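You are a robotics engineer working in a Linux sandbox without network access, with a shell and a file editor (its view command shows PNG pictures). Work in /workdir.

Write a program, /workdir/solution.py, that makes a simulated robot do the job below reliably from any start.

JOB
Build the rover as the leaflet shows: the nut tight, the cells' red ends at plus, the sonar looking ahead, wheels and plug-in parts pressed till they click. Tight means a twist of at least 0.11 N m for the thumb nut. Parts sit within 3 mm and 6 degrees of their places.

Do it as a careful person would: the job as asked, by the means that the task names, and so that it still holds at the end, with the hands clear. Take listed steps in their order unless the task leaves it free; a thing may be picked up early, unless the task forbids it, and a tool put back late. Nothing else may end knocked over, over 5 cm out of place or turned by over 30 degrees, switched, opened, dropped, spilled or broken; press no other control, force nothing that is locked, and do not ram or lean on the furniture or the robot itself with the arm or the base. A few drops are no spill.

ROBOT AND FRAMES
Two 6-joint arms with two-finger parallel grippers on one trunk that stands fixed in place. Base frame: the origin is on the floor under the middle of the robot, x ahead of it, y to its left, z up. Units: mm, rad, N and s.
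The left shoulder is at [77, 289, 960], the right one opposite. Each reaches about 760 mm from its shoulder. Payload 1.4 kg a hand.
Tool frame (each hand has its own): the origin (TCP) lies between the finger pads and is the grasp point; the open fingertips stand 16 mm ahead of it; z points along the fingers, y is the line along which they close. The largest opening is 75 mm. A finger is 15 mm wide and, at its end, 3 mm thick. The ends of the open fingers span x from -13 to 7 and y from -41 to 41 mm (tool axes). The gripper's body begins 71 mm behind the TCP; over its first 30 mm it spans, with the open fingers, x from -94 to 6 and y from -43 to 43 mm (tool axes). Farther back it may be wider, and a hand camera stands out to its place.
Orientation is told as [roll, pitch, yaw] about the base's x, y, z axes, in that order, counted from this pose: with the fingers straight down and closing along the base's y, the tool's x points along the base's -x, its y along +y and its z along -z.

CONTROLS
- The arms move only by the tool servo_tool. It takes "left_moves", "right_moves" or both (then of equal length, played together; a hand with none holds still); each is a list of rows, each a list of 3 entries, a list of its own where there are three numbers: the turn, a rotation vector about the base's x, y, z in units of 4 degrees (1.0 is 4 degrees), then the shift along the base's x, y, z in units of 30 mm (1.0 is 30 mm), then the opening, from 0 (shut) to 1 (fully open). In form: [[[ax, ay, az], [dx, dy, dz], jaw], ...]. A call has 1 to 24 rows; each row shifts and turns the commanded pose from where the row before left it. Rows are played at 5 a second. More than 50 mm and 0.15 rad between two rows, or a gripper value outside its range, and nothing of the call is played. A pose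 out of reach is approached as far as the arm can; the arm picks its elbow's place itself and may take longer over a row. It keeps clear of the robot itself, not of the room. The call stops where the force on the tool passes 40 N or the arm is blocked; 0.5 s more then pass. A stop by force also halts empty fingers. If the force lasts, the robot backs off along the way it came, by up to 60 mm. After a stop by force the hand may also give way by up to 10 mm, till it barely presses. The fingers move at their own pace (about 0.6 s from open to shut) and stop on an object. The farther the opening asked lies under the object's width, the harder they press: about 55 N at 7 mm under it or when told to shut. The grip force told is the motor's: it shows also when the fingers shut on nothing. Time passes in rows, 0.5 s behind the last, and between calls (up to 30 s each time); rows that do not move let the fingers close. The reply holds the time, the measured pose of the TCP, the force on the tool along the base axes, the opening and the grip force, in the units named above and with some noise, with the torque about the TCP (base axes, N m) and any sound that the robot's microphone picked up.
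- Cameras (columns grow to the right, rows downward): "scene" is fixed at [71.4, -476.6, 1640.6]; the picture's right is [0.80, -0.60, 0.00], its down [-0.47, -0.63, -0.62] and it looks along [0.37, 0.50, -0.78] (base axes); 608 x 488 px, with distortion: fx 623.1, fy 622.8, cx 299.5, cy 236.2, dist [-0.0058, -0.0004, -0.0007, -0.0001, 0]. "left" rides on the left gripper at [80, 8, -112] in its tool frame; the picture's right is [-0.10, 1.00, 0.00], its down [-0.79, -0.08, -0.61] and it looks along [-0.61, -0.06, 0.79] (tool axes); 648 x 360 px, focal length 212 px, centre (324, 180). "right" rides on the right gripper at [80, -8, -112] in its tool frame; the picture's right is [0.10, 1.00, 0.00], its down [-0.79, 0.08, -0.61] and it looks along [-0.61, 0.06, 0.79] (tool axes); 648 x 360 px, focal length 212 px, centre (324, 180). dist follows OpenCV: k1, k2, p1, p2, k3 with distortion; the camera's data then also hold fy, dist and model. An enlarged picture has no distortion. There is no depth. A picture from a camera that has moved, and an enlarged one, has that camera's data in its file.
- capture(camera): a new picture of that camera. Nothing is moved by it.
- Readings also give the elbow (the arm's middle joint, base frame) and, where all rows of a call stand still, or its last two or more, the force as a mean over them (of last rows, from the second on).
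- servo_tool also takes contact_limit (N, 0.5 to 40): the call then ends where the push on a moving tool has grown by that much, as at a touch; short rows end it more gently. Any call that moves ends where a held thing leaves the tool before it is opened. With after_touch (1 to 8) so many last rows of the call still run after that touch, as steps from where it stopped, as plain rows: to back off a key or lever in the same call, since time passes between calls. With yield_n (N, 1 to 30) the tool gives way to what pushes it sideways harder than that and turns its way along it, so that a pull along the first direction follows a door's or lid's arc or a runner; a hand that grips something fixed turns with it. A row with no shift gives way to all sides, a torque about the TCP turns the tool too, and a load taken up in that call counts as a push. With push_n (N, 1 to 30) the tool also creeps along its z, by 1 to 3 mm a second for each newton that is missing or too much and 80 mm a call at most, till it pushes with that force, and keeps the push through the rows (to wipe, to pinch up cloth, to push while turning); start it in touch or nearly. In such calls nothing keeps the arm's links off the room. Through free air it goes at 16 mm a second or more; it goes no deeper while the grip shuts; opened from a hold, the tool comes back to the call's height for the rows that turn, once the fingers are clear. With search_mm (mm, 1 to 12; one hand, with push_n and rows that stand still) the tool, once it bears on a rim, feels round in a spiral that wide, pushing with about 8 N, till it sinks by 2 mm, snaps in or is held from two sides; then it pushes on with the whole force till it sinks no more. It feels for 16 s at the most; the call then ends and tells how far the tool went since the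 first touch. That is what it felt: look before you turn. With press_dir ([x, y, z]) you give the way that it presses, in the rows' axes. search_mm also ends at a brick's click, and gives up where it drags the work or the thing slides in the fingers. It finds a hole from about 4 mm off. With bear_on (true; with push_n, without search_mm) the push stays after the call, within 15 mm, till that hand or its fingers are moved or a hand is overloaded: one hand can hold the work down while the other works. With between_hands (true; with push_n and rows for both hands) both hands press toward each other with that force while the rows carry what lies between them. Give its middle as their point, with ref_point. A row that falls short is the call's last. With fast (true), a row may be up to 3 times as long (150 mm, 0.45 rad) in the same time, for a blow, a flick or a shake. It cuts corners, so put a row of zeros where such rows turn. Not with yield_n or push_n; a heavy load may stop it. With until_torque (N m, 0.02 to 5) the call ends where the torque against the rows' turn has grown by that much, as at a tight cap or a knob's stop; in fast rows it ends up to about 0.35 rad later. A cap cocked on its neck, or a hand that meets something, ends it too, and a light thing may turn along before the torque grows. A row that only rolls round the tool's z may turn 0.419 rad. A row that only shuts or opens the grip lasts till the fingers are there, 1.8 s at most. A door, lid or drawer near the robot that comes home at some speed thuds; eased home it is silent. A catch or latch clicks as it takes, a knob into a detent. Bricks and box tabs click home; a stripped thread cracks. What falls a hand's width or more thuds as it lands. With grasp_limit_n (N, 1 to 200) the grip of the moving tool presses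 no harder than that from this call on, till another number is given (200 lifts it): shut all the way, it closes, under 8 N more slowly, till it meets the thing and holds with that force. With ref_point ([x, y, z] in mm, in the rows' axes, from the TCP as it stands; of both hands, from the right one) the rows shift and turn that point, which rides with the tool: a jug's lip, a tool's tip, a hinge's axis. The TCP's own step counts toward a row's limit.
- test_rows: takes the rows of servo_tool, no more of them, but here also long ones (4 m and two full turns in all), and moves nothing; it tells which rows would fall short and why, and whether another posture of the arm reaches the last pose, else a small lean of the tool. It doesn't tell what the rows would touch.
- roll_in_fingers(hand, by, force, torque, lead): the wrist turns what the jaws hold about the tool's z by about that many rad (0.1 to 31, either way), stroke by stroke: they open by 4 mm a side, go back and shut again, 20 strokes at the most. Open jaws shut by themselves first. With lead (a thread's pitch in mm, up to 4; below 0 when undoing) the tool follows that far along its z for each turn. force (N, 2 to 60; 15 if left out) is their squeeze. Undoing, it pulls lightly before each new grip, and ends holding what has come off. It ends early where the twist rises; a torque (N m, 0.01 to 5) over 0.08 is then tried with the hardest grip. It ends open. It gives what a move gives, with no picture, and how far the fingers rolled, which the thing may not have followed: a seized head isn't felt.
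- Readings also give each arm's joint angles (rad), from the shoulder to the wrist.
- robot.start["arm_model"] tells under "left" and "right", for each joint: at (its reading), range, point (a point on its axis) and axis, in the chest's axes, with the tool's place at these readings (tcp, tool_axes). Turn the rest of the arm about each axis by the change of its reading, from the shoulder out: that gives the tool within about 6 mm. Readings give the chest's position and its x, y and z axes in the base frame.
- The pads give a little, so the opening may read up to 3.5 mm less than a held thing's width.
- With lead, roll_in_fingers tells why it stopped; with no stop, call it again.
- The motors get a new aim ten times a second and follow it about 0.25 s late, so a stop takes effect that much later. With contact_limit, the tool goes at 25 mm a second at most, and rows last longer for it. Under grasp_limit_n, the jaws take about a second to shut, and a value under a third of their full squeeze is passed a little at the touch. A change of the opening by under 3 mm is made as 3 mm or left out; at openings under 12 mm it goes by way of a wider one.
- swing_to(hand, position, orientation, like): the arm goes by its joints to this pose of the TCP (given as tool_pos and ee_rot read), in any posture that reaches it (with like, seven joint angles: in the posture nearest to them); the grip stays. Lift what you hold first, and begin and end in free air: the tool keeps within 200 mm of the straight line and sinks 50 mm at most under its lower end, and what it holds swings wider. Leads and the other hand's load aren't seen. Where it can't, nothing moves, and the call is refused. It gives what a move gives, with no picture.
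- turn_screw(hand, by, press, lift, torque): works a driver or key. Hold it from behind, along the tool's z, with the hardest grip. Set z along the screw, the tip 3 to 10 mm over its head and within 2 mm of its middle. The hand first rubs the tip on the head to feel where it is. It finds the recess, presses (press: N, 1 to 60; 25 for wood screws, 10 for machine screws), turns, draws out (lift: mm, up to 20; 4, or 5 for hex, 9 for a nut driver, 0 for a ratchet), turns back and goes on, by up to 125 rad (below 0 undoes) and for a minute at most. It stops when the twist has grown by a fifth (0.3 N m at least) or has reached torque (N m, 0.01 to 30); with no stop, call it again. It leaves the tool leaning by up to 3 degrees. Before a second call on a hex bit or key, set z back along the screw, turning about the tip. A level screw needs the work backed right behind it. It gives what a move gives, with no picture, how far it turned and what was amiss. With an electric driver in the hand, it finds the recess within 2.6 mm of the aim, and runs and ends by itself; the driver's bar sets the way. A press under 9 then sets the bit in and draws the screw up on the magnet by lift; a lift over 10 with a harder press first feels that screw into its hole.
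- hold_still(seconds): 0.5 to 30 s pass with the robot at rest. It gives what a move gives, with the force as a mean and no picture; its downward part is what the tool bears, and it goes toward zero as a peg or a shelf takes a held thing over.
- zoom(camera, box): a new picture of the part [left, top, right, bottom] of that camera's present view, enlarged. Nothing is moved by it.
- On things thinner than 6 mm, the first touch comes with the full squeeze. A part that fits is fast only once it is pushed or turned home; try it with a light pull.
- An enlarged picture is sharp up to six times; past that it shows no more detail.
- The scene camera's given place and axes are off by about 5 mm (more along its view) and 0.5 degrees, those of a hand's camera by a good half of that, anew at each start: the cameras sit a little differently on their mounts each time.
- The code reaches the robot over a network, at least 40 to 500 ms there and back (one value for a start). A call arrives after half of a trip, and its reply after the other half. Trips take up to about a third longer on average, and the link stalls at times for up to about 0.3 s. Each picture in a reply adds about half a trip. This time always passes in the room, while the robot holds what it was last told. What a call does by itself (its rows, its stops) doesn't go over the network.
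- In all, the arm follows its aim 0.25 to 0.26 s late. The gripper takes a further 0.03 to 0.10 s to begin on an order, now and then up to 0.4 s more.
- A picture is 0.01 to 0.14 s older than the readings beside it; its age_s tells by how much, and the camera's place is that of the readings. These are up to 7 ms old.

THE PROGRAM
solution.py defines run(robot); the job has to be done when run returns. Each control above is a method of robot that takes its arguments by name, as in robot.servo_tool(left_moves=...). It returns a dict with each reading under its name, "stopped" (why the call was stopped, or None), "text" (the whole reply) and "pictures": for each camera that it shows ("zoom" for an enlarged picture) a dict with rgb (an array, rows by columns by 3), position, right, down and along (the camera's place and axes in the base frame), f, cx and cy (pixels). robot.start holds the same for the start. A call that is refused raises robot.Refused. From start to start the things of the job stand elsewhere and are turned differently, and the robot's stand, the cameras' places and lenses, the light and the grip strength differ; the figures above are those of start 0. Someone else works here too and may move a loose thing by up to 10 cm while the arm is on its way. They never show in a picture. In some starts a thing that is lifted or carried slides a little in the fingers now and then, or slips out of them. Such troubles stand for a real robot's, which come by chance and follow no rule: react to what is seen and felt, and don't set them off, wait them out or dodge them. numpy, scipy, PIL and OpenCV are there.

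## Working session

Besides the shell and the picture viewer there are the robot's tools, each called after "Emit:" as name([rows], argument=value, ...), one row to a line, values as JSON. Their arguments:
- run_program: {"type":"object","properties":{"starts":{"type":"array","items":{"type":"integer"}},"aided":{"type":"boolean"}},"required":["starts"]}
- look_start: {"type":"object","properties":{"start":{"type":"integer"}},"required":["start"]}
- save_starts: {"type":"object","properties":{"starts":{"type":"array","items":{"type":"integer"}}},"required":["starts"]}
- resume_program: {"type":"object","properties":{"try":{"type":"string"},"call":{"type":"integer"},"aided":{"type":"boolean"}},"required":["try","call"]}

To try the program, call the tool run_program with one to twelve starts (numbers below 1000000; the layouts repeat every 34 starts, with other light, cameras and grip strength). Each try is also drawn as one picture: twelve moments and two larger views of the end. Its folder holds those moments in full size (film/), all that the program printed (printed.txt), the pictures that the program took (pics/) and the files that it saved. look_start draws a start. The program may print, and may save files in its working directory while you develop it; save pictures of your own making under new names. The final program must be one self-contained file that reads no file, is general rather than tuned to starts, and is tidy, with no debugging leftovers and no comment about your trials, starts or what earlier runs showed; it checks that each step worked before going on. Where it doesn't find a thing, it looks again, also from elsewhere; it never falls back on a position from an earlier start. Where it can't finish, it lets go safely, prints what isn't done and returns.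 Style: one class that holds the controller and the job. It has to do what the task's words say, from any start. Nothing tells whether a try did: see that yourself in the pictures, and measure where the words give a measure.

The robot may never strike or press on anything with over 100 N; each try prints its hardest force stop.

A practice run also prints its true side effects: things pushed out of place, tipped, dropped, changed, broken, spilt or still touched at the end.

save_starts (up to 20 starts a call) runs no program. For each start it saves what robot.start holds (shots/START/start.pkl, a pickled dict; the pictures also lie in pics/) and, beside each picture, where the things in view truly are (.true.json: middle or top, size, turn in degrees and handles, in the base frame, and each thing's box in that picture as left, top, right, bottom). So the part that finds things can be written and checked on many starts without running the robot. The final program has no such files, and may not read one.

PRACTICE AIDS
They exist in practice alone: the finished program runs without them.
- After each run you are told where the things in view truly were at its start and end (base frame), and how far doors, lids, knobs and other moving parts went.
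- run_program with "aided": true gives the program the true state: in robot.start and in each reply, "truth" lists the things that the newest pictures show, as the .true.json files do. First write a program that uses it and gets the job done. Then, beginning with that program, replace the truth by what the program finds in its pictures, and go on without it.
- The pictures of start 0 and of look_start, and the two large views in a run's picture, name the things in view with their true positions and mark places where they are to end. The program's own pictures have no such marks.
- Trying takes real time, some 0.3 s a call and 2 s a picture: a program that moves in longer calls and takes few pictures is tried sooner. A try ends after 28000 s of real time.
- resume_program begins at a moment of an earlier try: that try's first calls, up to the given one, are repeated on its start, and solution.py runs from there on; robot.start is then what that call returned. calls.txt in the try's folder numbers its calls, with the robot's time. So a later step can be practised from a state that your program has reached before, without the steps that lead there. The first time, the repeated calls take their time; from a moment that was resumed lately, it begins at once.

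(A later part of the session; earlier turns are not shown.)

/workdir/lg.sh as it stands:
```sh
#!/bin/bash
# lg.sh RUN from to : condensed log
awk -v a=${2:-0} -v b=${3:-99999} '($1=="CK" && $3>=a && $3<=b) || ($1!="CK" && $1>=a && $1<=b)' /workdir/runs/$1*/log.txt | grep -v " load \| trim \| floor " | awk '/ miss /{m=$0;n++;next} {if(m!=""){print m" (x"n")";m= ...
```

```bash
cd /workdir && cat src/g_survey.py
```

```text
    # ------------------------------------------------------------ finding things

    def overlook(self, arm, ahead, aside):
        """Go to a high pose from which the table is seen round a place."""
        side = np.sign(arm.root[1])
        tilt = np.clip((ahead - 360) / 6, 5, 35)
        place = (270 + 2 * tilt, side * np.clip(side * aside, 20, 460), self.table() + 335)
        self.travel(arm, solve(arm, frame(place, turn(Y, -tilt) @ DOWN))[0], 3)

    def spot_chassis(self, arm):
        """Look for the yellow deck in all that a hand's camera sees. Glare pales it, so several shades are tried."""
        pic = self.snap(arm, np.r_[0, 0, arm.lens.size])
        red, yellow, _ = np.moveaxis(tints(pic), -1, 0)
        boxes = [cv2.minAreaRect(points[:, :2].astype(np.float32)) for shade in (0.5, 0.6, 0.75, 1.0)
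                 for points, area in blobs(pic, (yellow > shade) & (red > 0.05) & (red < 0.5), self.table() + DECK, 16)[:5]
                 if area > 2500 and (np.abs(np.median(points[:, :2], axis=0) - (500, 0)) < (300, 450)).all()]
        for middle, (first, second), degrees in sorted(boxes, key=lambda box: np.abs(np.log(np.sort(box[1]) / (100, 245))).sum())[:3]:
            close = self.photo(arm, np.r_[middle, self.table()], 300)
            for heading in degrees + 90 * (first > second) + np.array([0, 180]):
                before = self.chassis, self.learnt.copy()
                self.expect_chassis(middle, heading)
                if self.see_chassis(close, 25, 9):
                    return True
                self.chassis, self.learnt = before
        return False

    def find_chassis(self):
        for ahead, aside in ((480, 100), (480, -100), (400, 250), (400, -250), (560, 200), (560, -200)):
            arm = self.arms[aside < 0]
            self.overlook(arm, ahead, aside)
            if self.spot_chassis(arm):
                return
        raise Setback("the chassis is nowhere to be seen")

    def learn_tint(self, pic):
        """The table's colour in this camera, from beside the chassis."""
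        uv = self.random.uniform(0, 1, (20000, 2)) * pic.size
        beyond = (np.abs(carry(inverse(self.chassis), on_plane(pic, uv, self.table()))[:, :2]) - (50, 122)).max(axis=1)
        u, v = uv[(beyond > 10) & (beyond < 70)].astype(int).T
        samples = tints(pic)[v, u]
        pic.arm.table_tint = commonest_tint(samples, np.median(samples, axis=0))

    def size_up(self, pic, kind, place, ups, leaning=False):
        """The fit, best by outline and colour, of a kind of part that rests near a place with one of the axes up."""
        others, fits = self.scenery(pic), []
        leans = [np.zeros(3), X, Y, -X, -Y][:5 if leaning else 1]
        for up in ups:
            headings, tries = np.arange(0, 360 / len(variants(kind, lying(kind, up, place, 0))), 15), []
            for lean, heading in itertools.product(leans, headings):
                pose = nudged(lying(kind, up, place, heading), np.r_[4 * Z * lean.any(), 0.35 * lean])
                tries.append((*slide(pic, kind.shape, inverse(pic.pose) @ pose, others, 0.4 * kind.size.max() + 6, 1.0), pose))
            for local, _, pose in sorted(tries, key=lambda tried: -tried[1])[:7 if leaning else 4]:
                pose[:3, 3] = on_plane(pic, pixels(pic, local[:3, 3]), pose[2, 3])
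                fits.append(self.match(pic, kind.shape, pose, others, *((5, 12) if leaning else ((10, 10, 2.5), (0.7, 0.7, 12)))))
        good = [seen for seen in fits if seen.score > kind.likeness + 0.08]
        return max(good or fits, key=lambda seen: seen.score + (len(good) > 1 < len(ups)) * 1.5 * self.colour_share(pic, kind, seen))

    def colour_share(self, pic, kind, seen):
        """How much of what a fit has in the part's colour shows that colour."""
        points = carry(seen.local, self.random.uniform(-0.45, 0.45, (800, 3)) * kind.size)
        paints = cast([(kind.shape, seen.local), *self.scenery(pic)], np.zeros(3), unit(points))[1]
        u, v = pixels(pic, points[paints == PAINT[kind.paint]]).astype(int).clip(0, pic.size - 1).T
        return (painted(pic, kind.paint)[v, u].sum() + 1) / (len(u) + 1)

    def convinces(self, pic, kind, seen, share=0.15):
        """Whether a fit shows a whole part, with its outline and, as a shadow has not, a share of its colour."""
        whole = within(pic, pixels(pic, carry(seen.local, kind.shape.corners)), 3).all()
        return whole and seen.score > kind.likeness + 0.08 and self.colour_share(pic, kind, seen) > share

    def clues(self, pic, kind):
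        """Places on the table, not taken by known things, that show about as much of a kind's colour as it has."""
        places, table, wood = [], painted(pic, "table"), painted(pic, "wood")
        areas = np.prod(kind.size) / kind.size
        ring = np.array([turn(Z, a)[0] for a in range(0, 360, 15)]) * (0.6 * kind.size.max() + 8)
        for points, area in blobs(pic, painted(pic, kind.paint), self.table() + np.median(kind.size) / 2, 3):
            place = points.mean(axis=0)
            local = carry(inverse(pic.pose), np.vstack([place, place + ring]))
            uv = pixels(pic, local[1:])
            u, v = uv[within(pic, uv, 0)].astype(int).T
            if (0.15 * areas.min() < area < 1.3 * np.linalg.norm(areas) and 200 < place[0] < 800
                    and np.linalg.norm(local[0]) < 650 and (table | wood)[v, u].sum() > 5
                    and np.isinf(cast(self.scenery(pic), np.zeros(3), unit(local[:1]))[0][0])):
                places.append(np.r_[place[:2], self.table() + BOARD * (wood[v, u].sum() > table[v, u].sum() / (1 + 2 * (kind is CELL)))])
        return places

    def missing(self):
        return [kind for kind in SEARCH_ORDER if sum(part.kind is kind for part in self.parts) < len(kind.seats)]

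    def add_part(self, kind, pose, floor):
        """Note a part that is found. A wheel's faces look the same, so a lost one is taken to have turned or tipped the least."""
        axis, moved = self.lost_wheel[:3, 0], (pose - self.lost_wheel)[:3, 3]
        if kind is WHEEL and pose[:3, 0] @ (axis - Z * np.tanh(moved @ axis / 10)) < 0:
            pose = pose @ frame(axes=HALF_TURN)
        self.parts.append(Part(kind, tidied(kind, pose), floor))

    def note_rest(self):
        """Wheels stand in frames beside the cells, with the face that belongs outward toward the cells' red ends."""
        wheels, cells = ([part for part in self.parts if part.kind is kind and part.seat is None] for kind in (WHEEL, CELL))
        for wheel, cell in itertools.product(wheels, cells):
            along = wheel.pose[:3, 0] @ cell.pose[:3, 0]
            if abs(along) > 0.9 and apart(wheel.pose, cell.pose)[0] < 105 and not wheel.ends_told:
                wheel.pose, wheel.ends_told = wheel.pose @ frame(axes=turn(Z, 180 * (along < 0))), True
                for part in [wheel] + [cell for cell in cells if apart(wheel.pose, cell.pose)[0] < 105]:
                    part.pose, part.floor = laid_flat(part.kind, part.pose, self.table() + BOARD), BOARD
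                stamp(self.frames, WHEEL_FRAME, frame((*wheel.pose[:2, 3], BOARD), wheel.pose[:3, :3]))

    def gather(self, pic, any_way):
        """Take a closer look at whatever in a picture could be a missing part."""
        for kind in self.missing():
            for place in self.clues(pic, kind):
                if kind not in self.missing() or any(np.linalg.norm(self.pose_of(part)[:2, 3] - place[:2]) < 12 for part in self.parts):
                    continue
                close = self.photo(pic.arm, place + 8 * Z, 70 + kind.size.max())
                for ups, leaning in ((kind.rests, False), (kind.rests[:2], True)) if any_way else ((kind.rests[:1], False),):
                    seen = self.size_up(close, kind, place, ups, leaning)
                    self.tell("clue", kind, close, seen)
                    in_chassis = overlap(carry(inverse(self.chassis), seen.pose[None, :3, 3])[:, :2], (52, 124))
                    if self.convinces(close, kind, seen, 0.5 if leaning else 0.15) and (leaning or not in_chassis):
                        self.add_part(kind, seen.pose, None if leaning else place[2] - self.table())
                        break

    def oddities(self, pic, kind):
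        """The pixels of the chassis that show no deck where it should be bare, or a kind's colour where nothing has it."""
        uv = 3 * np.indices(pic.size // 3).T + 1.5
        paints = cast(self.scenery(pic), np.zeros(3), rays_at(pic, uv).reshape(-1, 3))[1].reshape(uv.shape[:2])
        unlike = np.abs(PALETTE - PALETTE[PAINT[kind.paint]]).max(axis=1) > 50
        unlike[[PAINT["table"], PAINT["finger"], PAINT["unsure"]]] = False
        deck, other = (cv2.resize(cv2.erode(mask.astype(np.uint8), np.ones((3, 3))), pic.size, interpolation=cv2.INTER_NEAREST) > 0
                       for mask in (paints == PAINT["deck"], unlike[paints]))
        return (deck & ~painted(pic, "gold")) | (other & painted(pic, kind.paint))

    def gather_strays(self, arm):
        """Find the missing parts that have come to lie on the chassis."""
        pic = self.sight_chassis(arm, self.chassis[:3, 3], 4, 2, 220)
        for kind in self.missing():
            height = self.table() + DECK + 3
            for points, area in blobs(pic, self.oddities(pic, kind), height + np.median(kind.size) / 2, 4)[:2]:
                if kind in self.missing() and area > 0.2 * np.prod(kind.size) / kind.size.max():
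                    place = np.r_[points.mean(axis=0)[:2], height]
                    close = self.sight_chassis(arm, place, span=80 + kind.size.max())
                    seen = self.size_up(close, kind, place, kind.rests, leaning=True)
                    self.tell("clue", kind, close, seen)
                    if self.convinces(close, kind, seen, 0.55):
                        self.add_part(kind, seen.pose, None)

    def free_seats(self, kind):
        taken = [part.seat[:3, 3] for part in self.parts if part.seat is not None]
        return [seat for seat in kind.seats if not any(np.allclose(seat[:3, 3], place, atol=1) for place in taken)]

    def gather_seated(self, near):
        """Find the missing parts that sit, or lean, in a seat of their kind near a place."""
        for kind in self.missing():
            for part in (Part(kind, self.chassis @ seat, seat=seat) for seat in self.free_seats(kind)):
                if kind in self.missing() and np.linalg.norm((part.pose[:3, 3] - near)[:2]) < 45:
                    seen = self.see_seated(pic := self.view_seat(part), part)
                    if seen.seated and self.convinces(pic, kind, seen):
                        self.parts.append(part)
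                    elif kind is not WHEEL:
                        seen = self.size_up(pic, kind, np.r_[part.pose[:2, 3], self.table() + DECK], [Z], leaning=True)
                        self.tell("clue", kind, pic, seen)
                        if apart(seen.pose, part.pose)[0] < 18 and self.convinces(pic, kind, seen, 0.55):
                            self.add_part(kind, seen.pose, None)

    def scan(self, arm, any_way=False):
        """Note the bare table and the wheel rest, and find missing parts, in what a camera sees beyond its fingers."""
        (width, height), places = arm.lens.size, MAP_PLACES + self.table() * Z
        for left in (0, 0.45 * width):
            pic = self.snap(arm, (left, 0, left + 0.55 * width, 0.55 * height))
            local = carry(inverse(pic.pose), places)
            uv = pixels(pic, local)
            shown = within(pic, uv, 1) & (local[..., 2] > 50) & (np.linalg.norm(local, axis=-1) < 800)
            on_deck = carry(inverse(self.chassis), on_plane(pic, uv[shown], self.table() + DECK / 2))
            shown[shown] = (np.abs(on_deck[:, :2]) > (62, 135)).any(axis=1)
            u, v = uv[shown].astype(int).T
            for paint, known in (("table", self.bare), ("wood", self.wood)):
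                known[shown] |= cv2.morphologyEx(painted(pic, paint).astype(np.uint8), cv2.MORPH_OPEN, np.ones((5, 5)))[v, u] > 0
            self.gather(pic, any_way)

    def chart(self):
        """Guess how high all else stands: the wider a patch that is not seen to be flat, the higher."""
        self.note_rest()
        known = np.zeros(MAP_SHAPE, np.float32)
        for body, pose in [(CHASSIS, self.chassis)] + [(part.kind.shape, self.pose_of(part)) for part in self.parts]:
            stamp(known, body, pose)
        self.bare = joined(self.bare | (grown(known, 16) > 0), [self.chassis[:3, 3]])
        board = cv2.morphologyEx(self.wood.astype(np.uint8), cv2.MORPH_OPEN, np.ones((4, 4)))
        board = cv2.morphologyEx(board, cv2.MORPH_CLOSE, np.ones((25, 25))) > 0
        self.board |= joined(board, [part.pose[:3, 3] for part in self.parts if part.floor == BOARD and part.seat is None])
        behind = np.maximum.accumulate(self.bare, axis=0) | (MAP_PLACES[..., 0] > 500)
        width = cv2.distanceTransform((behind & ~self.bare & ~(self.board & self.wood)).astype(np.uint8), cv2.DIST_L2, 3) * CELL_MM
        cone = np.minimum(3.5 * np.maximum(width - 3, 0), np.where(MAP_PLACES[..., 0] > 480, 300, 100))
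        self.ground = np.max([cone, BOARD * self.board, self.frames], axis=0).astype(np.float32)
        self.bare &= ~self.board

    def survey(self):
        ahead, aside = self.chassis[:2, 3]
        for arm in self.arms[::-1]:
            for farther, wider in ((60, 90), (-70, 270)):
                self.overlook(arm, ahead + farther, aside + wider * np.sign(arm.root[1]))
                self.scan(arm)
        self.chart()
```

```bash
cd /workdir && cat src/h_plan.py
```

```text
    # ------------------------------------------------------------ planning

    def obstacles(self, *without):
        heights = self.heights(*without)
        return SimpleNamespace(close=grown(heights, 2), near=grown(heights, 6), wide=grown(heights, 14))

    def costs(self, arm, tools, opening, obstacles):
        """How awkward each tool pose is to come down to; endless where it is out of reach or meets something."""
        angles, room = self.feasible(arm, tools)
        above = tools.copy()
        above[:, 2, 3] += 30
        room = np.minimum(room, self.feasible(arm, above)[1] + 0.1)
        good = np.flatnonzero((room > 0.1) & (np.abs(angles[:, 0]) < 1.3) & (tools[:, 0, 3] > 180))
        ends, rest = hand_points(opening)
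        good = good[headroom(obstacles.close, tools[good], ends) > 1]
        good = good[headroom(obstacles.near, tools[good], rest) > 4]
        wrists = links(arm, angles[good])[1][:, 3:5] - 60 * Z
        good = good[(wrists[..., 2] > obstacles.wide[cells_of(wrists)]).all(axis=1)]
        tight = ((headroom(obstacles.near, tools[good], ends) < 1) * 0.5
                 + np.clip(1 - headroom(obstacles.wide, tools[good], rest) / 15, 0, 1))
        costs = np.full(len(tools), np.inf)
        costs[good] = tight + 4 * np.maximum(0, 0.4 - room[good]) + 0.1 * np.abs(angles[good, 5])
        return costs

    def free_spots(self, part, obstacles, count=16):
        """Places on bare table, well apart, where a part can be put down, each with a cost."""
        bare = self.bare & (obstacles.close < self.table() + 1) & ~self.kept_clear
        room = cv2.distanceTransform(bare.astype(np.uint8), cv2.DIST_L2, 3) * CELL_MM
        places = MAP_PLACES[..., :2]
        reach = np.min([np.linalg.norm(places - arm.root[:2], axis=-1) for arm in self.arms], axis=0)
        merit = (np.minimum(room, 70) - 0.5 * np.maximum(0, np.abs(reach - 350) - 70)
                 - 0.1 * np.linalg.norm(places - self.chassis[:2, 3], axis=-1))
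        merit[room < np.linalg.norm(part.kind.shape.corners, axis=1).max() + 14] = -np.inf
        spots = []
        while len(spots) < count and np.isfinite(merit.max()):
            best = np.unravel_index(merit.argmax(), MAP_SHAPE)
            spots.append((np.r_[places[best], self.table()], (70 - merit[best]) / 60))
            merit[np.linalg.norm(places - places[best], axis=-1) < 45] = -np.inf
        if not spots:
            raise Setback("there is no room on the table")
        return spots

    def seating_costs(self, arm, kind, poses, hold):
        """What tells against each seat: a weak push; for a wheel, its spin, a slant sweep and a wrist that digs it in.

        The soft wrist gives way where the tyre rubs on the table, and that has to raise the wheel.
        """
        angles, places = solve(arm, poses @ hold.pose)[0], poses[:, :3, 3]
        if kind is WHEEL:
            _, joints, axes = links(arm, angles)
            ways = np.cross(axes, places[:, None] - joints)
            slant = np.sum(unit(ways[:, HEADING]) * poses[:, :3, 0], axis=1)
            rise = ways[:, 4, 2] * np.sign(np.sum(ways[:, 4] * poses[:, :3, 0], axis=1))
            return np.maximum(0, 40 - rise) / 6 + 10 * (1 - poses[:, 2, 2]) + 4 * (1 - slant ** 2)
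        return np.maximum(0, 1.35 * kind.push - self.strength(arm, angles, places, -Z)[0]) / 2 if kind.push else 0

    def whim(self, count=None):
        """Something to add to costs, so that a step that has failed is tried another way."""
        return 0.6 * self.tries * self.random.random(count)

    def best_moves(self, kind, starts, goals, goal_costs, seating, obstacles):
        """For each start pose, the cheapest way to take the part and bring it to one of the goal poses."""
        takes, puts = (np.array([variants(kind, pose) for pose in poses]) for poses in (starts, goals))
        if not seating:
            puts = puts[:, :1]
        goal_costs, puts = np.repeat(goal_costs, puts.shape[1]), puts.reshape(-1, 4, 4)
        totals, moves = np.full(len(starts), np.inf), [None] * len(starts)
        for hold, arm in itertools.product(holds(kind, upward(starts[0]), upward(goals[0]), seating), self.arms):
            tools = takes @ hold.pose
            take = self.costs(arm, tools.reshape(-1, 4, 4), hold.width + 8, obstacles).reshape(takes.shape[:2])
            if np.isinf(take.min()):
                continue
            put = self.costs(arm, puts @ hold.pose, hold.width + (2 if seating else 8), obstacles) + goal_costs
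            if seating and (good := np.isfinite(put)).any():
                put[good] += self.seating_costs(arm, kind, puts[good], hold)
            tilting = (hold.tilts[0] / 45) ** 2 + (hold.tilts[1] / (14 if seating else 45)) ** 2
            cost = take.min(axis=1) + put.min() + tilting + hold.width / 100 + self.whim()
            for k in np.flatnonzero(cost < totals):
                totals[k], moves[k] = cost[k], SimpleNamespace(
                    arm=arm, hold=hold, start=takes[k, take[k].argmin()], goal=puts[put.argmin()], seating=seating,
                    chassis=self.chassis)
        return totals, moves

    def plan(self, part, seats):
        """The first move of the shortest series that brings a part to a seat, putting it down on the way if need be.

        With no seats, it is a move that puts the part out of the way. Where there is no such move, it is None.
        """
        kind, obstacles = part.kind, self.obstacles(part)
        spots = functools.lru_cache(None)(lambda: self.free_spots(part, obstacles))

        def onward(starts, stops):
            if not stops and not seats:
                return np.zeros(len(starts)), None
            goals, costs = staged(stops) if stops else (self.chassis @ np.array(seats), np.zeros(len(seats)))
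            if not len(goals) or (not stops and upward(starts[0])[2] != 1):
                return np.full(len(starts), np.inf), [None] * len(starts)
            return self.best_moves(kind, starts, goals, costs, not stops, obstacles)

        @functools.lru_cache(None)
        def staged(stops):
            poses, costs = resting_poses(kind, np.array(stops[0]), spots())
            ways = len(variants(kind, poses[0, 0]))
            distinct = max(1, poses.shape[1] // ways)
            costs = costs + np.tile(onward(poses[:, :distinct].reshape(-1, 4, 4), stops[1:])[0].reshape(-1, distinct),
                                    poses.shape[1] // distinct)
            return poses[np.isfinite(costs)], costs[np.isfinite(costs)]

        flat, usual = part.floor is not None, [tuple(rest) for rest in kind.rests[:2]]
        best, start = (np.inf, None), laid_flat(kind, part.pose, self.table() + part.floor) if flat else part.pose
        for length in range(0 if seats and flat else 1, 5):
            for stops in itertools.product(*[dict.fromkeys(usual + [tuple(upward(start))]), usual, usual, usual][:length]):
                ups = np.array([upward(start), *stops])
                if (ups[-1][2] == 1 or not seats) and all(a @ b >= 0 for a, b in zip(ups, ups[1:])):
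                    (cost,), (move,) = onward(start[None], stops)
                    if cost + 3 * length < best[0]:
                        best = cost + 3 * length, move
            if best[0] < 3 * length + 6:
                break
        return best[1]
```

```bash
cd /workdir && grep -n "def holds" -B32 -A45 src/e_arm.py src/c_models.py src/f_motion.py src/b_shapes.py src/d_*.py | cut -d- -f3- | cut -c1-170 | head -130
```

```text
def variants(kind, pose):
    """The poses in which a part looks the same and has the same side up."""
    up = upward(pose)
    return np.array([pose @ frame(axes=alike) for alike in kind.alike if up @ alike @ up > 0.999])


def lying(kind, up, place, heading):
    """The pose of a part that rests with one of its axes up."""
    other = np.roll(np.abs(up), 1)
    return frame(place - lowest(kind, up) * Z, turn(Z, heading) @ np.array([other, np.cross(up, other), up]))


def laid_flat(kind, pose, height):
    """The pose nearest to the given one in which a part rests on a level at a height."""
    up = upward(pose)
    axes = Rotation.from_rotvec(np.cross(pose[:3, :3] @ up, Z)).as_matrix() @ pose[:3, :3]
    return frame((*pose[:2, 3], height - lowest(kind, up)), axes)


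def resting_poses(kind, up, spots):
    """Poses of a part at each of the (place, cost) spots with each of twelve headings, and their costs."""
    poses = np.array([[lying(kind, up, place, heading) for heading in range(0, 360, 30)] for place, _ in spots])
    return poses, np.tile([[cost] for _, cost in spots], 12)


def way_in(kind, seat):
    """The way, in the chassis's axes, that a part goes into its seat."""
    return -np.sign(seat[0, 3]) * X if kind is WHEEL else -Z


src/e_arm.py:211:def holds(kind, first_up, second_up, seating):
    """Tool poses in a part's frame, with the width held, that suit it with the one and with the other side up."""
    result = []
    for k in kind.grips if seating else kind.table_grips:
        across = np.eye(3)[k]
        if across @ first_up or across @ second_up:
            continue
        for degrees in range(-54, 55, 3 if first_up @ second_up == 0 else 6):
            z = turn(across, degrees) @ -first_up
            tilts = angle(z, -first_up), angle(z, -second_up)
            if tilts[1] > (kind.lean if seating else 55):
                continue
            tip = z * kind.depth
            for up, tilt, rim in zip((first_up, second_up), tilts, (0, kind.rim * seating)):
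                tip = tip + up * max(0, lowest(kind, up) + rim + 2 + 6 * np.sin(np.radians(tilt)) - tip @ up)
            for y in (across, -across):
                pose = frame(tip, np.array([np.cross(y, z), y, z]).T) @ frame(-TIP)
                result.append(SimpleNamespace(pose=pose, width=kind.size[k], tilts=tilts))
    return result
```

```bash
cd /workdir && cat devbot.py t40.py ed.py sol_full.py make.py head.txt
```

```text
from lib import *
import pickle,time
np.set_printoptions(precision=2,suppress=True,linewidth=200)
def slim(pic):
    d=dict(vars(pic)); d['rgb']=pic.rgb.astype(np.uint8); d['arm']=pic.arm.side; d.pop('slopes',0); d['fingers']=None; return d
import re,traceback,cv2
from t8 import NAMES,truth_pose
def short(text):
    return ' '.join(l for l in text.split('\n') if not re.match(r'\s*(clock|left_|right_|chest|left joints|right joints|:)',l))[:200]
class Dev(RoverBuilder):
    ab=False; cap=3700; verbose=True; save=True; n=0; quiet=('load',)
    def tell(self,what,*a):
        import io
        out=io.StringIO()
        with contextlib.redirect_stdout(out): self.tell2(what,*a)
        with open('log.txt','a') as f: f.write(out.getvalue())
    def halted(self,arms,reason):
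        self.tell('halted',reason,[self.force(a) for a in arms]); super().halted(arms,reason)
    def match(self,pic,body,pose,others,*a,**k):
        r=super().match(pic,body,pose,others,*a,**k)
        import sys; who=sys._getframe(2).f_code.co_name if sys._getframe(1).f_code.co_name=='sought' else sys._getframe(1).f_code.co_name
        if r.score<0.55 and who in('see_part','see_seated','see_chassis'):
            nm=lambda x:next((n for n,v in FIXED.items() if getattr(v,'shape',v) is x),None) or self.width(pic.arm)
            d=slim(pic); d.pop('tints',0); d['rgb']=cv2.imencode('.png',d['rgb'])[1]
            pickle.dump((d,nm(body),pose,[(nm(x),p) for x,p in others],a,k,r.score),open('m%06.1f_%s.pkl'%(self.reading['clock'],who),'wb'))
        return r
    def recover(self):
        self.tell('recover'); super().recover()
    def note(self,reply):
        super().note(reply)
        if reply['clock']>self.cap: raise TimeoutError('cap')
        if reply.get('heard'): self.tell('heard',reply['heard'])
        if (t:=short(reply.get('text',''))).strip() and 'pictures' in reply and 'zoom' not in reply['pictures']:
            with open('texts.txt','a') as f: f.write('%.1f %s\n'%(reply['clock'],t))
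        with open('trace.pkl','ab') as f:
            pickle.dump((reply['clock'],self.chassis.astype('f'),{a.side:(self.tool(a).astype('f'),(self.command(a)-self.motors(a)).astype('f'),self.force(a),reply[a.side+'_moment'],self.width(a),self.motors(a).astype('f')) for a in self.arms}),f)
    def bear(self,pushes,start,end):
        if self.ab and len(pushes)==2 and end>0:
            start=super().bear([SimpleNamespace(**{**vars(p),"sway":np.zeros((3,6))}) for p in pushes],start,end); self.tell("PLAIN",end)
            if self.clicked(): self.tell('PLAIN',end); return start
        r=super().bear(pushes,start,end)
        if self.clicked() and len(pushes)==1: self.tell('SWAY',end)
        return r
    def chart(self):
        super().chart(); show_map(self)
    def tell2(self,what,*a):
        c='%6.1f %s'%(self.reading['clock'],what); F=lambda g:np.r_[g[:3],np.degrees(g[3:])].round(1)
        if what in('part','load'):
            part,pic,seen=a[:3]; ref=a[3] if what=='part' else pic.tool@part.taken
            g=gap(ref,seen.pose)
            if what=='load': g=np.kron(np.eye(2),pic.tool[:3,:3].T)@g
            print(c,part.kind.name,'%.2f'%seen.score,seen.count,F(g),'sw %.2f'%seen.swell)
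            if self.save and (what=='part' or seen.score<0.55):
                import dev; self.n+=1; cv2.imwrite('v%04d_%s.jpg'%(self.reading['clock'],what),dev.draw(pic,[(part.kind.shape,seen.local)]+self.scenery(pic,part),1))
        elif what=='clue':
            kind,pic,seen=a; import dev; self.n+=1; cv2.imwrite('v%04d_%s_%.2f.jpg'%(self.reading['clock'],kind.name.replace(' ','_'),seen.score),dev.draw(pic,[(kind.shape,seen.local)],1))
            print(c,kind.name,'%.2f'%seen.score,seen.pose[:3,3].round(),seen.pose[2,:3])
        elif what=='step': checkpoint(self,'%.0f %s'%(self.reading['clock'],a[0]))
        elif what=='plan': m=a[1]; print(c,a[0].kind.name,m.arm.side,'SEAT' if m.seating else m.goal[:2,3].round(),np.round(m.hold.tilts),m.hold.width)
        elif what=='ends':
            print(c,np.round(a[2],1)); self.n+=1; cv2.imwrite('v%03d_ends.png'%self.n,a[1].rgb[...,::-1].astype(np.uint8)); pickle.dump((a[0].pose,slim(a[1])),open('v%03d_ends.pkl'%self.n,'wb'))
        elif what=='inspect':
            part,pic,seen,miss=a; r=fit(pic,part.kind.shape,seen.local,self.scenery(pic,part),None,spread(8,2),(.7,.5,.4))
            print(c,part.kind.name,'%.2f'%seen.score,seen.count,F(miss),'loose',F(gap(part.seat,inverse(self.chassis)@pic.pose@r.pose))[:3],'sw %.2f d %.0f'%(r.swell,np.linalg.norm(r.pose[:3,3])))
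            import dev; self.n+=1; cv2.imwrite('v%04d_%s.jpg'%(self.reading['clock'],what),dev.draw(pic,[(part.kind.shape,seen.local)]+self.scenery(pic,part),1))
        elif what=='trim': print(c,int(a[0]),(1e3*a[1]).round().astype(int),(1e3*a[2]).round().astype(int))
        elif what=='grip': print(c,a[1],a[2],F(a[3]))
        elif what=='miss': print(c,F(a[1]))
        elif what=='press': print(c,a[0],a[2],short(a[3]))
        else: print(c,*a)
def all_truth(s):
    import json,glob
    T={}
    for f in glob.glob('/workdir/shots/%d/pics/*.true.json'%(s%34)):
        d=json.load(open(f)); d=d if isinstance(d,list) else d.get('things',d)
        for t in d: T[t['name'],tuple(np.round(t['centre']))]=t
    return list(T.values())
def from_truth(b,truth):
    ch=[t for t in truth if t['name']=='rover chassis'][0]
    b.learnt[60:]=*ch['centre'][:2],740,np.radians(ch['yaw']); b.chassis=b.resting_chassis()
    b.parts=[Part(NAMES[t['name']],truth_pose(t),6.*(NAMES[t['name']] in (WHEEL,CELL))) for t in truth if t['name'] in NAMES]
    for p in b.parts: p.pose=tidied(p.kind,p.pose)
    b.note_rest()
    b.ground[:]=0; b.bare[:]=False
    xs=np.array([p.pose[:2,3] for p in b.parts]); lo,hi=cells_of(xs.min(0)-15),cells_of(xs.max(0)+15); b.bare[lo[0]:hi[0],lo[1]:hi[1]]=True
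    g=np.full(MAP_SHAPE,-999,np.float32)
    for t in truth:
        T=frame((*t['centre'][:2],0),turn(Z,t.get('yaw',0)))
        if t['name']=='wheel rest': stamp(g,shape([(block((150,130,12)),'wood')]),T)
    lf=[t for t in truth if t['name']=='leaflet']
    T=frame((*lf[0]['centre'][:2],0),turn(Z,lf[0]['yaw'])) if lf else frame((ch['centre'][0]+230,ch['centre'][1],0),turn(Z,-90))
    for k in range(12): stamp(g,shape([(block((390,10,2*min(275,30*k+30)),(0,-45+9*k,0)),'wood')]),T)
    b.ground=np.maximum(b.ground,g)
def guarded(f):
    def run(robot):
        try: f(robot)
        except Exception: print(''.join(traceback.format_exc().split('\n  File')[-3:])[-900:])
    return run
import glob,os
class Counting:
    def __init__(s,robot,n=0): s.r=robot; s.n=n; s.start=robot.start; s.Refused=robot.Refused
    def __getattr__(s,k):
        f=getattr(s.r,k)
        def g(**kw): s.n+=1; return f(**kw)
        return g
FIXED={k.name:k for k in LEAFLET_ORDER}; FIXED['chassis']=CHASSIS
def checkpoint(b,label=''):
    class P(pickle.Pickler):
        def persistent_id(s,o): return next((n for n,k in FIXED.items() if k is o),None)
    d={k:v for k,v in vars(b).items() if k not in('robot','reading')}
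    with open('ck_%d_%.1f.pkl'%(b.robot.n,b.reading['clock']),'wb') as f: P(f).dump(d)
    print('CK',b.robot.n,label)
def builder(robot,cls,runs=None):
    """a fresh builder, or one restored from the checkpoint that matches a resumed moment"""
    if robot.start['clock']<1: return cls(Counting(robot)),True
    class U(pickle.Unpickler):
        def persistent_load(s,n): return FIXED[n]
    fs=sorted(glob.glob('/workdir/runs/%s/ck_*.pkl'%(runs or '*_'+os.getcwd().split('_')[-1])))
    f=min(fs[::-1],key=lambda f:abs(float(f.split('_')[-1][:-4])-robot.start['clock']))
    b=cls.__new__(cls); vars(b).update(U(open(f,'rb')).load()); b.robot=Counting(robot,int(f.split('_')[-2])); patch(b); b.reading=dict(robot.start); print('from',f,robot.start['clock']); return b,False
def start_no(): return int(re.search(r'start(\d+)',os.getcwd()).group(1))
def aided_setup(b):
    from_truth(b,all_truth(start_no()))
    for arm in b.arms: b.swing(arm,b.motors(arm))
    for arm in b.arms:
        b.travel(arm,solve(arm,frame((300,np.sign(arm.root[1])*170,1030),turn(Y,-10)@DOWN))[0],3)
        assert b.learn_mount(arm) and b.calibrate(arm)
    checkpoint(b,'calibrated')
def fit_part(b,p):
    for _ in range(4):
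        seats=[s for s in p.kind.seats if not any(q.seat is not None and q.kind is p.kind and apart(q.seat,s)[0]<5 for q in b.parts)]
        m=b.plan(p,seats); print('PLAN',p.kind.name,m and (m.arm.side,m.seating,np.round(m.hold.tilts),m.hold.width))
        b.take(p,m)
        if m.seating: r=b.seat(p,m); checkpoint(b,p.kind.name); return r
        b.put_down(p,m)

def show_map(b,name='map.png'):
    h=b.heights()-b.table(); im=cv2.applyColorMap((np.sqrt(np.clip(h,0,300)/300)*255).astype(np.uint8),cv2.COLORMAP_JET); im[b.bare&(h<1)]=(120,170,120); cv2.imwrite(name,im[::-1,::-1])
def setup(b):
    for arm in b.arms: b.swing(arm,b.motors(arm))
    b.find_chassis()
    for arm in b.arms:
        b.overlook(arm,420,b.chassis[1,3]+np.sign(arm.root[1])*200)
        assert b.learn_mount(arm) and b.calibrate(arm)
    b.survey(); show_map(b); T=all_truth(start_no())
    err=[min(np.linalg.norm(truth_pose(t)[:2,3]-p.pose[:2,3]) for t in T if NAMES.get(t['name']) is p.kind) for p in b.parts]
    print('missing',[k.name for k in b.missing()],'worst %.0f'%max(err),'|',', '.join(b.cl))
    checkpoint(b,'surveyed')
def load_ck(f,cls=None):
    class U(pickle.Unpickler):
        def persistent_load(s,n): return FIXED[n]
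    cls=cls or Dev; b=cls.__new__(cls); vars(b).update(U(open(glob.glob(f)[0],'rb')).load()); return b

def patch(b):
    for k,v in dict(lost_wheel=np.eye(4),bearable=99.,tries=0,frames=np.zeros(MAP_SHAPE,np.float32)).items(): vars(b).setdefault(k,v)
    for p in b.parts:
        if p.seat is not None: p.seat=min(p.kind.seats,key=lambda s:apart(s,p.seat)[0])
from devbot import *
import json,dev,t31
trace=functools.lru_cache(None)(t31.trace)
@functools.lru_cache(None)
def _cams(run):
    b=load_ck('runs/%s/ck_0_*.pkl'%run); T=trace(run)
    return np.array([(links(a.as_read,np.array([r[2][a.side][5] for r in T],float))[0]@a.mount)[:,:3,3] for a in b.arms]),[float(l.split()[1]) for l in open('runs/%s/calls.txt'%run)]
def pic_time(run,call):
    """clock, arm index and trace index of a saved zoom"""
    d=json.load(open('runs/%s/pics/%03d_zoom.json'%(run,call))); cams,calls=_cams(run); ts=np.array([r[0] for r in trace(run)])
    e=np.linalg.norm(cams-d['position'],axis=2)+0.003*np.abs(ts-calls[min(call,len(calls))-1]); a,k=np.unravel_index(e.argmin(),e.shape); return ts[k],a,k
def zooms(run): return sorted(int(os.path.basename(f).split('_')[0]) for f in glob.glob('runs/%s/pics/*_zoom.png'%run))
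def ck_at(run,t):
    cks=sorted(glob.glob('runs/%s/ck_*.pkl'%run),key=lambda f:float(f.split('_')[-1][:-4])); b=load_ck([f for f in cks if float(f.split('_')[-1][:-4])<=t+.01][-1]); patch(b)
    T=min(trace(run),key=lambda r:abs(r[0]-t)); b.reading={'clock':t}; b.tell=lambda *a:None
    for a in b.arms:
        q=T[2][a.side][5]; full=np.zeros(7); full[JOINTS]=(q-a.zero)/a.signs; b.reading[a.side+'_joint angles']=full; b.reading[a.side+'_width']=T[2][a.side][4]
    b.chassis=T[1].astype(float); b.__class__=RoverBuilder; return b
def at_call(run,call):
    """builder at the last checkpoint before a picture, and that picture"""
    t,a,k=pic_time(run,call); b=ck_at(run,t); pic=picture(dev.load('runs/%s/pics/%03d_zoom.png'%(run,call))); arm=b.arms[a]
    pic.arm,pic.motors,pic.trend=arm,b.motors(arm),arm.trend; pic.fingers=finger_shape(round(b.width(arm),1)); b.place_camera(pic)
    return b,pic
def load_match(f):
    d,name,pose,others,a,k,score=pickle.load(open(f,'rb')); d['rgb']=cv2.imdecode(d['rgb'],1).astype(np.float32); pic=SimpleNamespace(**d)
    sh=lambda n:getattr(FIXED[n],'shape',FIXED[n]) if isinstance(n,str) else finger_shape(round(n,1))
    return pic,sh(name),pose,[(sh(n),p) for n,p in others],a,k,score,name
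def sub(f,*pairs):
    f='/workdir/src/'+f.split('/')[-1].removesuffix('.py')+'.py'; s=open(f).read()
    for a,b in zip(pairs[::2],pairs[1::2]):
        assert s.count(a)>=1,(f,a)
        s=s.replace(a,b)
    open(f,'w').write(s)
def func(f,name,new):
    """replace a function or method by new text"""
    import re
    f='/workdir/src/'+f.split('/')[-1].removesuffix('.py')+'.py'; s=open(f).read()
    m=re.search(r'^( *)(@.*\n *)?def %s\('%name,s,re.M); ind=len(m.group(1))
    e=re.compile(r'^ {0,%d}[^ \n]'%ind,re.M).search(s,s.index('\n',m.end())+1)
    end=e.start() if e else len(s); tail=s[m.start():end]; tail=tail[len(tail.rstrip('\n')):]
    open(f,'w').write(s[:m.start()]+(new.strip('\n')+tail if new.strip() else '')+s[end:])
import sys; sys.path.insert(0,'/workdir')
from devbot import *
@guarded
def run(robot):
    b,fresh=builder(robot,Dev); b.heard=''
    b.build()
"""writes the tidy single file (default final.py) from src/"""
import ast,glob,re,sys
src=''.join(open(f).read() for f in sorted(glob.glob('/workdir/src/*.py')))
lines=src.split('\n'); drop=set()
for n in ast.walk(ast.parse(src)):
    tell=isinstance(n,ast.Expr) and isinstance(n.value,ast.Call) and getattr(n.value.func,'attr','')=='tell'
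    facts=isinstance(n,ast.Assign) and getattr(n.targets[0],'attr','')=='facts'
    if tell or facts: drop|=set(range(n.lineno-1,n.end_lineno))
    if isinstance(n,ast.FunctionDef) and n.name=='tell': drop|=set(range(n.lineno-2,n.end_lineno))
src=open('/workdir/head.txt').read()+'\n'.join(l for k,l in enumerate(lines) if k not in drop).rstrip('\n')+'\n\n\ndef run(robot):\n    RoverBuilder(robot).build()\n'
ast.parse(src); open(sys.argv[1] if len(sys.argv)>1 else '/workdir/final.py','w').write(src)
"""Builds the rover kit in its leaflet's order, with two soft arms and the cameras on their hands.

The chassis and the parts are found by laying models of them on the edges in the pictures. Each sight of the chassis
also tells how the arms' readings err. A part is taken, turned over on the table if need be, lined up with its seat by
sight and pressed till it clicks. A step that does not work is a Setback: the hands get clear, look again and try anew.
Lengths are in mm, forces in N, and angles in rad unless they are named degrees.
"""
```

```bash
cd /workdir && grep -h "^CK\| setback \|heard\|halted\|station" runs/071_start36/log.txt | cut -c1-150 | head -90
```

```text
CK 0 0 find the parts
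CK 92 142 find the line sensor
CK 152 243 bring the chassis within reach
 243.1 station [ 420. -170.] -90.00000000000004 ['tail lamp', 'sonar', 'gear motor', 'line sensor', 'line sensor']
 300.6 setback the sonar is not where it was
CK 188 321 find the sonar
CK 196 335 bring the chassis within reach
 334.9 station [ 420. -170.] -90.00000000000004 ['gear motor', 'line sensor', 'line sensor']
CK 287 528 mount the gear motor
CK 409 781 mount the gear motor
CK 469 905 mount the motor clamp
CK 523 1010 mount the thumb nut
CK 610 1172 tighten the thumb nut
CK 814 1669 mount the wheel
CK 883 1798 mount the wheel
CK 956 1932 press the wheels home
1994.7 heard snap
2013.8 setback a wheel is not pressed home
CK 999 2028 press the wheels home
2111.7 setback a wheel is not pressed home
CK 1042 2126 bring the chassis within reach
2125.6 station [ 460. -180.] 89.99999999999986 ['radio', 'tail lamp', 'sonar']
CK 1125 2294 press the wheels home
2314.2 setback the wheel is not in its seat
CK 1142 2323 find the wheel
CK 1169 2368 mount the wheel
2377.2 setback the wheel is not where it was
CK 1177 2387 find the wheel
CK 1237 2490 mount the wheel
CK 1303 2608 press the wheels home
CK 1354 2729 mount the cell
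2853.3 heard snap
CK 1419 2860 mount the cell
2976.2 heard snap
CK 1479 2982 mount the controller
3069.0 heard snap
CK 1528 3075 mount the radio
3124.2 heard snap
CK 1557 3130 mount the line sensor
3316.7 heard snap
CK 1649 3323 mount the line sensor
3462.0 heard snap
CK 1717 3468 mount the tail lamp
3589.8 heard snap
CK 1777 3596 mount the sonar
```

```bash
cd /workdir && sed -n 85,200p src/j_steps.py
```

```text
    def tighten(self, nut):
        """Run the nut down and tighten it with one hand, while the other keeps the chassis from turning along."""
        arm, poses, brace = self.plan_strokes(nut)
        other, twist, stiff = self.partner(arm), 0, 0
        self.hold_down(other, brace)
        arm.opening = 38.0
        self.route(arm, solve(arm, shifted(self.chassis @ poses[0], 25 * Z))[0], 2)
        for _ in range(360 // len(poses)):
            firm = self.nut_is_down(arm, nut) or twist > 0.1
            twist = self.stroke(arm, poses, firm)
            stiff += firm and twist > 0.17
            if tight := stiff > 2 or (firm and twist > TIGHT):
                break
        self.lift(arm, 45)
        self.relax(other)
        self.lift(other, 45)
        self.inspect(nut, self.sight_chassis(arm, self.pose_of(nut)[:3, 3], 5, 2, 110))
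        nut.fast = tight and nut.proud < 1
        if not nut.fast:
            raise Setback("the nut is not tight")

    def together(self, paths):
        """Follow a path of true joint angles with each arm at the same time."""
        commands = [np.array(self.commands(arm, path)) for arm, path in zip(self.arms, paths)]
        rows = np.arange(max(map(len, commands)))
        self.send([(arm, angles[np.minimum(rows, len(angles) - 1)]) for arm, angles in zip(self.arms, commands)], 2)

    def plan_squeeze(self, wheels):
        """For each arm, the wheel on its side and the tool's pose in that wheel's frame from which the two push hardest.

        The poses that are commanded for a hard push lie far beyond the wheels, where they have to pass each other.
        """
        obstacles, forces, costs, mosts, aims = self.obstacles(*wheels), np.arange(12, 41, 4), [], [], []
        wheels = sorted(wheels, key=lambda wheel: -self.pose_of(wheel)[1, 3])
        poses = np.array([frame(-5 * lean[:, 2], lean @ turn(Y, tilt) @ turn(Z, spin) @ DOWN) @ frame(-TIP)
                          for lean in (turn(X, a) for a in range(-30, 31, 10)) for tilt in range(30, 60, 5) for spin in (0, 180)])
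        for arm, wheel in zip(self.arms, wheels):
            pose = self.pose_of(wheel) @ frame(wheel.proud * X)
            angles, hub, way = solve(arm, pose @ poses)[0], pose[:3, 3], -pose[:3, 0]
            most, lasting = self.strength(arm, angles, hub, way)
            costs.append(np.maximum(*(self.costs(arm, pose @ frame(mm * X) @ poses, 54, obstacles) for mm in (0, 22)))
                         - lasting / 20 + self.whim(len(poses)))
            mosts.append(most)
            aims.append(np.stack([at + self.pushing(arm, at, hub, np.outer(forces, way)) for at in angles], axis=1))
        gaps = np.array([[clearance(self.arms[1], rights, self.arms[0], left[None]) for left in lefts] for lefts, rights in zip(*aims)])
        hardest = np.minimum(np.minimum.outer(*mosts), 8 + 4 * np.logical_and.accumulate(gaps > -28).sum(axis=0))
        totals = np.add.outer(*costs) - hardest / 2
        if np.isinf(totals.min()):
            raise Setback("there is no room to press the wheels")
        best = np.unravel_index(totals.argmin(), totals.shape)
        self.facts = hardest[best], [most[k] for most, k in zip(mosts, best)], gaps[(slice(None), *best)].round()
        return list(zip(self.arms, wheels, poses[list(best)]))

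    def see_wheels(self, wheels):
        self.loosen_chassis(3, 2)
        for wheel in wheels:
            wheel.fast = False
            self.inspect(wheel, self.view_seat(wheel, 0))

    def grip_wheels(self, grips):
        """Bring the hands to the wheels from outside, and shut them; gives whether each has got hold of one."""
        def beside(wheel, hold, mm, up=0):
            return shifted(self.pose_of(wheel) @ frame((wheel.proud + mm) * X) @ hold, up * Z)

        self.route(self.arms[1], self.arms[1].home, 0)
        for arm, wheel, hold in grips:
            arm.opening = 58.0
            self.route(arm, solve(arm, beside(wheel, hold, 26, 40))[0], 3)
            self.settle(arm, beside(wheel, hold, 22), 2, 2)
            self.see_chassis(self.photo(arm, self.pose_of(wheel)[:3, 3], 170), 4, 1)
            self.glide(arm, beside(wheel, hold, 0, 1), 5)
            self.settle(arm, beside(wheel, hold, 0), 1.5, 2)
        for arm in self.arms:
            arm.opening = 0.0
        self.send([(arm, []) for arm in self.arms], 6, grasp_limit_n=200)
        self.tell("gripped", [self.width(arm) for arm in self.arms])
        return all(abs(self.width(arm) - 42) < 2.5 for arm in self.arms)

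    def wheel_pushes(self, grips):
        return [self.loaded(arm, self.pose_of(wheel)[:3, 3], -self.pose_of(wheel)[:3, 0]) for arm, wheel, _ in grips]

    def pull_wheels(self, grips):
        """Pull lightly on both wheels; gives how many mm they have come apart."""
        before = apart(*(self.tool(arm) for arm in self.arms))[0]
        self.bear(self.wheel_pushes(grips), 0, -10)
        self.relax(*self.arms)
        return apart(*(self.tool(arm) for arm in self.arms))[0] - before

    def squeeze_wheels(self, wheels):
        """Take a wheel in each hand and press till both have clicked, each hand holding against the other.

        A wheel does not click the wrong way round. So one that has withstood a hard press, and then comes off silently
        under a light pull, is taken to face the other way.
        """
        self.see_wheels(wheels)
        grips, clicked_before, fast, parted = self.plan_squeeze(wheels), any(wheel.has_clicked for wheel in wheels), False, 0
        outward = [self.pose_of(wheel)[:3, 0] for _, wheel, _ in grips]

        def clicks():
            return clicked_before + self.heard.count("snap") - self.heard.count("pop")

        if self.grip_wheels(grips):
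            hardest = self.bear_till(lambda: clicks() > 1, self.wheel_pushes(grips), WHEEL.push // 2, 41)
            for _ in range(2):
                self.relax(*self.arms)
            fast = clicks() > 1
            if not fast and hardest > 33 - 2 * self.tries and (self.tries > 1 or not all(wheel.ends_told for wheel in wheels)):
                fast = (parted := self.pull_wheels(grips)) < 7
                self.tell("pulled", round(parted, 1))
            for wheel in wheels:
                wheel.has_clicked, wheel.stiff = fast or clicks() > 0, wheel.stiff or (self.tries > 0 and hardest < 37)
        for arm in self.arms:
            arm.opening = 58.0
        self.send([(arm, []) for arm in self.arms], 4)
        self.together([self.straight(arm, shifted(self.tool(arm), 25 * way + 10 * Z), 6) for arm, way in zip(self.arms, outward)])
```

```bash
cd /workdir && ./lg.sh 071_start36 1930 2135; echo ...; ./lg.sh 071_start36 2285 2390;  echo ...; ./lg.sh 071_start36 2600 2730
```

```text
1931.6 inspect wheel 0.95 469 [-2.4 0.1 -0.1 0.1 0.2 0.6] loose [-2.2 0.1 -0.3] sw 0.10 d 181
CK 956 1932 press the wheels home
1936.5 inspect wheel 0.77 220 [-2.1 0.1 -0.1 -0. -0.3 0.5] loose [-2.1 0.1 -1.7] sw 0.06 d 218
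1941.2 inspect wheel 0.83 185 [1.6 -0.1 0.3 -0. 0.4 0.2] loose [2.7 0.3 5. ] sw 0.02 d 177
1984.9 gripped [42.8, 42.0]
1989.8 bear 14 8 [9, 8]
1994.7 heard snap
1994.7 bear 18 8 [7, 7]
1999.7 bear 22 8 [9, 7]
1999.7 cramped
2013.8 setback a wheel is not pressed home
2013.8 recover
CK 999 2028 press the wheels home
2032.4 inspect wheel 0.83 217 [0.8 -0.1 0.4 0.1 -1.3 -0. ] loose [1. -0.6 6.4] sw 0.02 d 189
2037.0 inspect wheel 0.92 215 [1. -0.4 0.1 0. 0.8 -0.2] loose [0.7 -0.4 2.9] sw 0.02 d 204
2082.7 gripped [42.8, 42.4]
2087.7 bear 14 10 [9, 9]
2092.5 bear 18 10 [9, 9]
2097.5 bear 22 10 [10, 9]
2097.5 cramped
2111.7 setback a wheel is not pressed home
2111.7 recover
CK 1042 2126 bring the chassis within reach
2125.6 station [460. -180.] 89.99999999999986 ['radio', 'tail lamp', 'sonar']
...
CK 1125 2294 press the wheels home
2299.1 inspect wheel 0.92 185 [-0.1 0. 0.3 0.1 0.4 -0. ] loose [-0.5 0.3 4.4] sw -0.05 d 208
2304.3 inspect wheel 0.35 221 [-1.8 0. -0. 0. -0.3 -0.1] loose [-1.8 -0. -0.5] sw -0.00 d 172
2309.6 inspect wheel 0.05 471 [0.7 -0.1 0. 0. -0.1 -0.7] loose [1.1 -0.5 0.8] sw 0.00 d 212
2314.2 inspect wheel 0.14 259 [8.1 -0.1 0. -0. 1. -0.6] loose [8.5 -0.7 1.8] sw 0.00 d 180
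2314.2 setback the wheel is not in its seat
2314.2 recover
CK 1142 2323 find the wheel
2328.7 inspect wheel 0.01 333 [1. -0.1 -0. -0. 0.3 0. ] loose [0.9 -0.8 0.2] sw 0.00 d 172
2334.3 clue wheel 0.09 [650. -31. 763.] [0. 0. 1.]
2334.3 clue wheel 0.17 [647. -32. 756.] [0.94 -0.34 0.01]
2334.3 clue wheel 0.27 [453. -149. 779.] [0.02 -0.32 0.95]
2334.3 clue wheel 0.52 [372. -170. 784.] [-0.31 0.03 0.95]
2348.6 clue wheel 0.11 [641. -36. 749.] [-1. -0. -0.]
2348.6 clue wheel 0.32 [638. -37. 767.] [-0.09 -0.39 0.92]
2348.6 clue wheel 0.51 [335. -159. 781.] [0.29 0. 0.96]
2348.6 clue wheel 0.23 [459. -194. 783.] [0.41 0. 0.91]
2362.9 inspect wheel 0.06 466 [0.4 -0.1 -0. 0. 0.4 0. ] loose [0.4 -1.3 0.1] sw 0.00 d 191
2367.5 clue wheel 0.17 [287. -79. 749.] [1. 0. -0.]
2367.5 clue wheel 0.64 [284. -58. 762.] [0.13 0.03 0.99]
CK 1169 2368 mount the wheel
2367.5 plan wheel right [477. -305.] [0. 0.] 16.0
2377.2 part wheel 0.25 317 [1.2 0.6 0.3 -0.1 -2.7 -0.2] sw 0.01
2377.2 setback the wheel is not where it was
2377.2 recover
CK 1177 2387 find the wheel
...
2600.7 miss [-11.9 -0.2 0.8 1.4 -0.8 -1.9] (x1)
2600.7 force [2.1 1.28 -1.56] [456.75 -183.08]
2607.6 inspect wheel 0.96 460 [-0.1 -0.3 -0. 0. -0.6 -1.9] loose [-0.1 -0.3 -0.1] sw 0.06 d 184
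CK 1303 2608 press the wheels home
2613.4 inspect wheel 0.94 224 [0.1 -0.1 0. -0. 0. -0. ] loose [0.2 -0.1 0.2] sw 0.03 d 175
2618.1 inspect wheel 0.71 220 [-0.2 -0.2 -0.1 -0. 0.8 -2. ] loose [-0.2 -0.4 -1.5] sw 0.05 d 210
2656.6 gripped [42.8, 42.0]
2661.1 bear 14 9 [7, 9]
2665.8 bear 18 9 [7, 7]
2670.8 bear 22 9 [9, 9]
2675.9 bear 26 9 [9, 9]
2681.9 bear 30 9 [9, 8]
2688.0 bear 34 9 [8, 10]
2694.1 bear 34 9 [8, 8]
2702.5 bear -10 -10 [5, 6]
2704.8 pulled 6.4
2724.1 inspect wheel 0.77 227 [-0.8 -0.2 -0.1 0.1 0.3 0.1] loose [-0.7 -0.2 -0.4] sw 0.03 d 178
2729.2 inspect wheel 0.66 218 [2. -0.5 -0.1 0.1 0.6 -0.2] loose [1.9 -0.7 -2.3] sw 0.08 d 222
CK 1354 2729 mount the cell
2729.2 plan cell left [499. -43.] [24. 24.] 18.0
```

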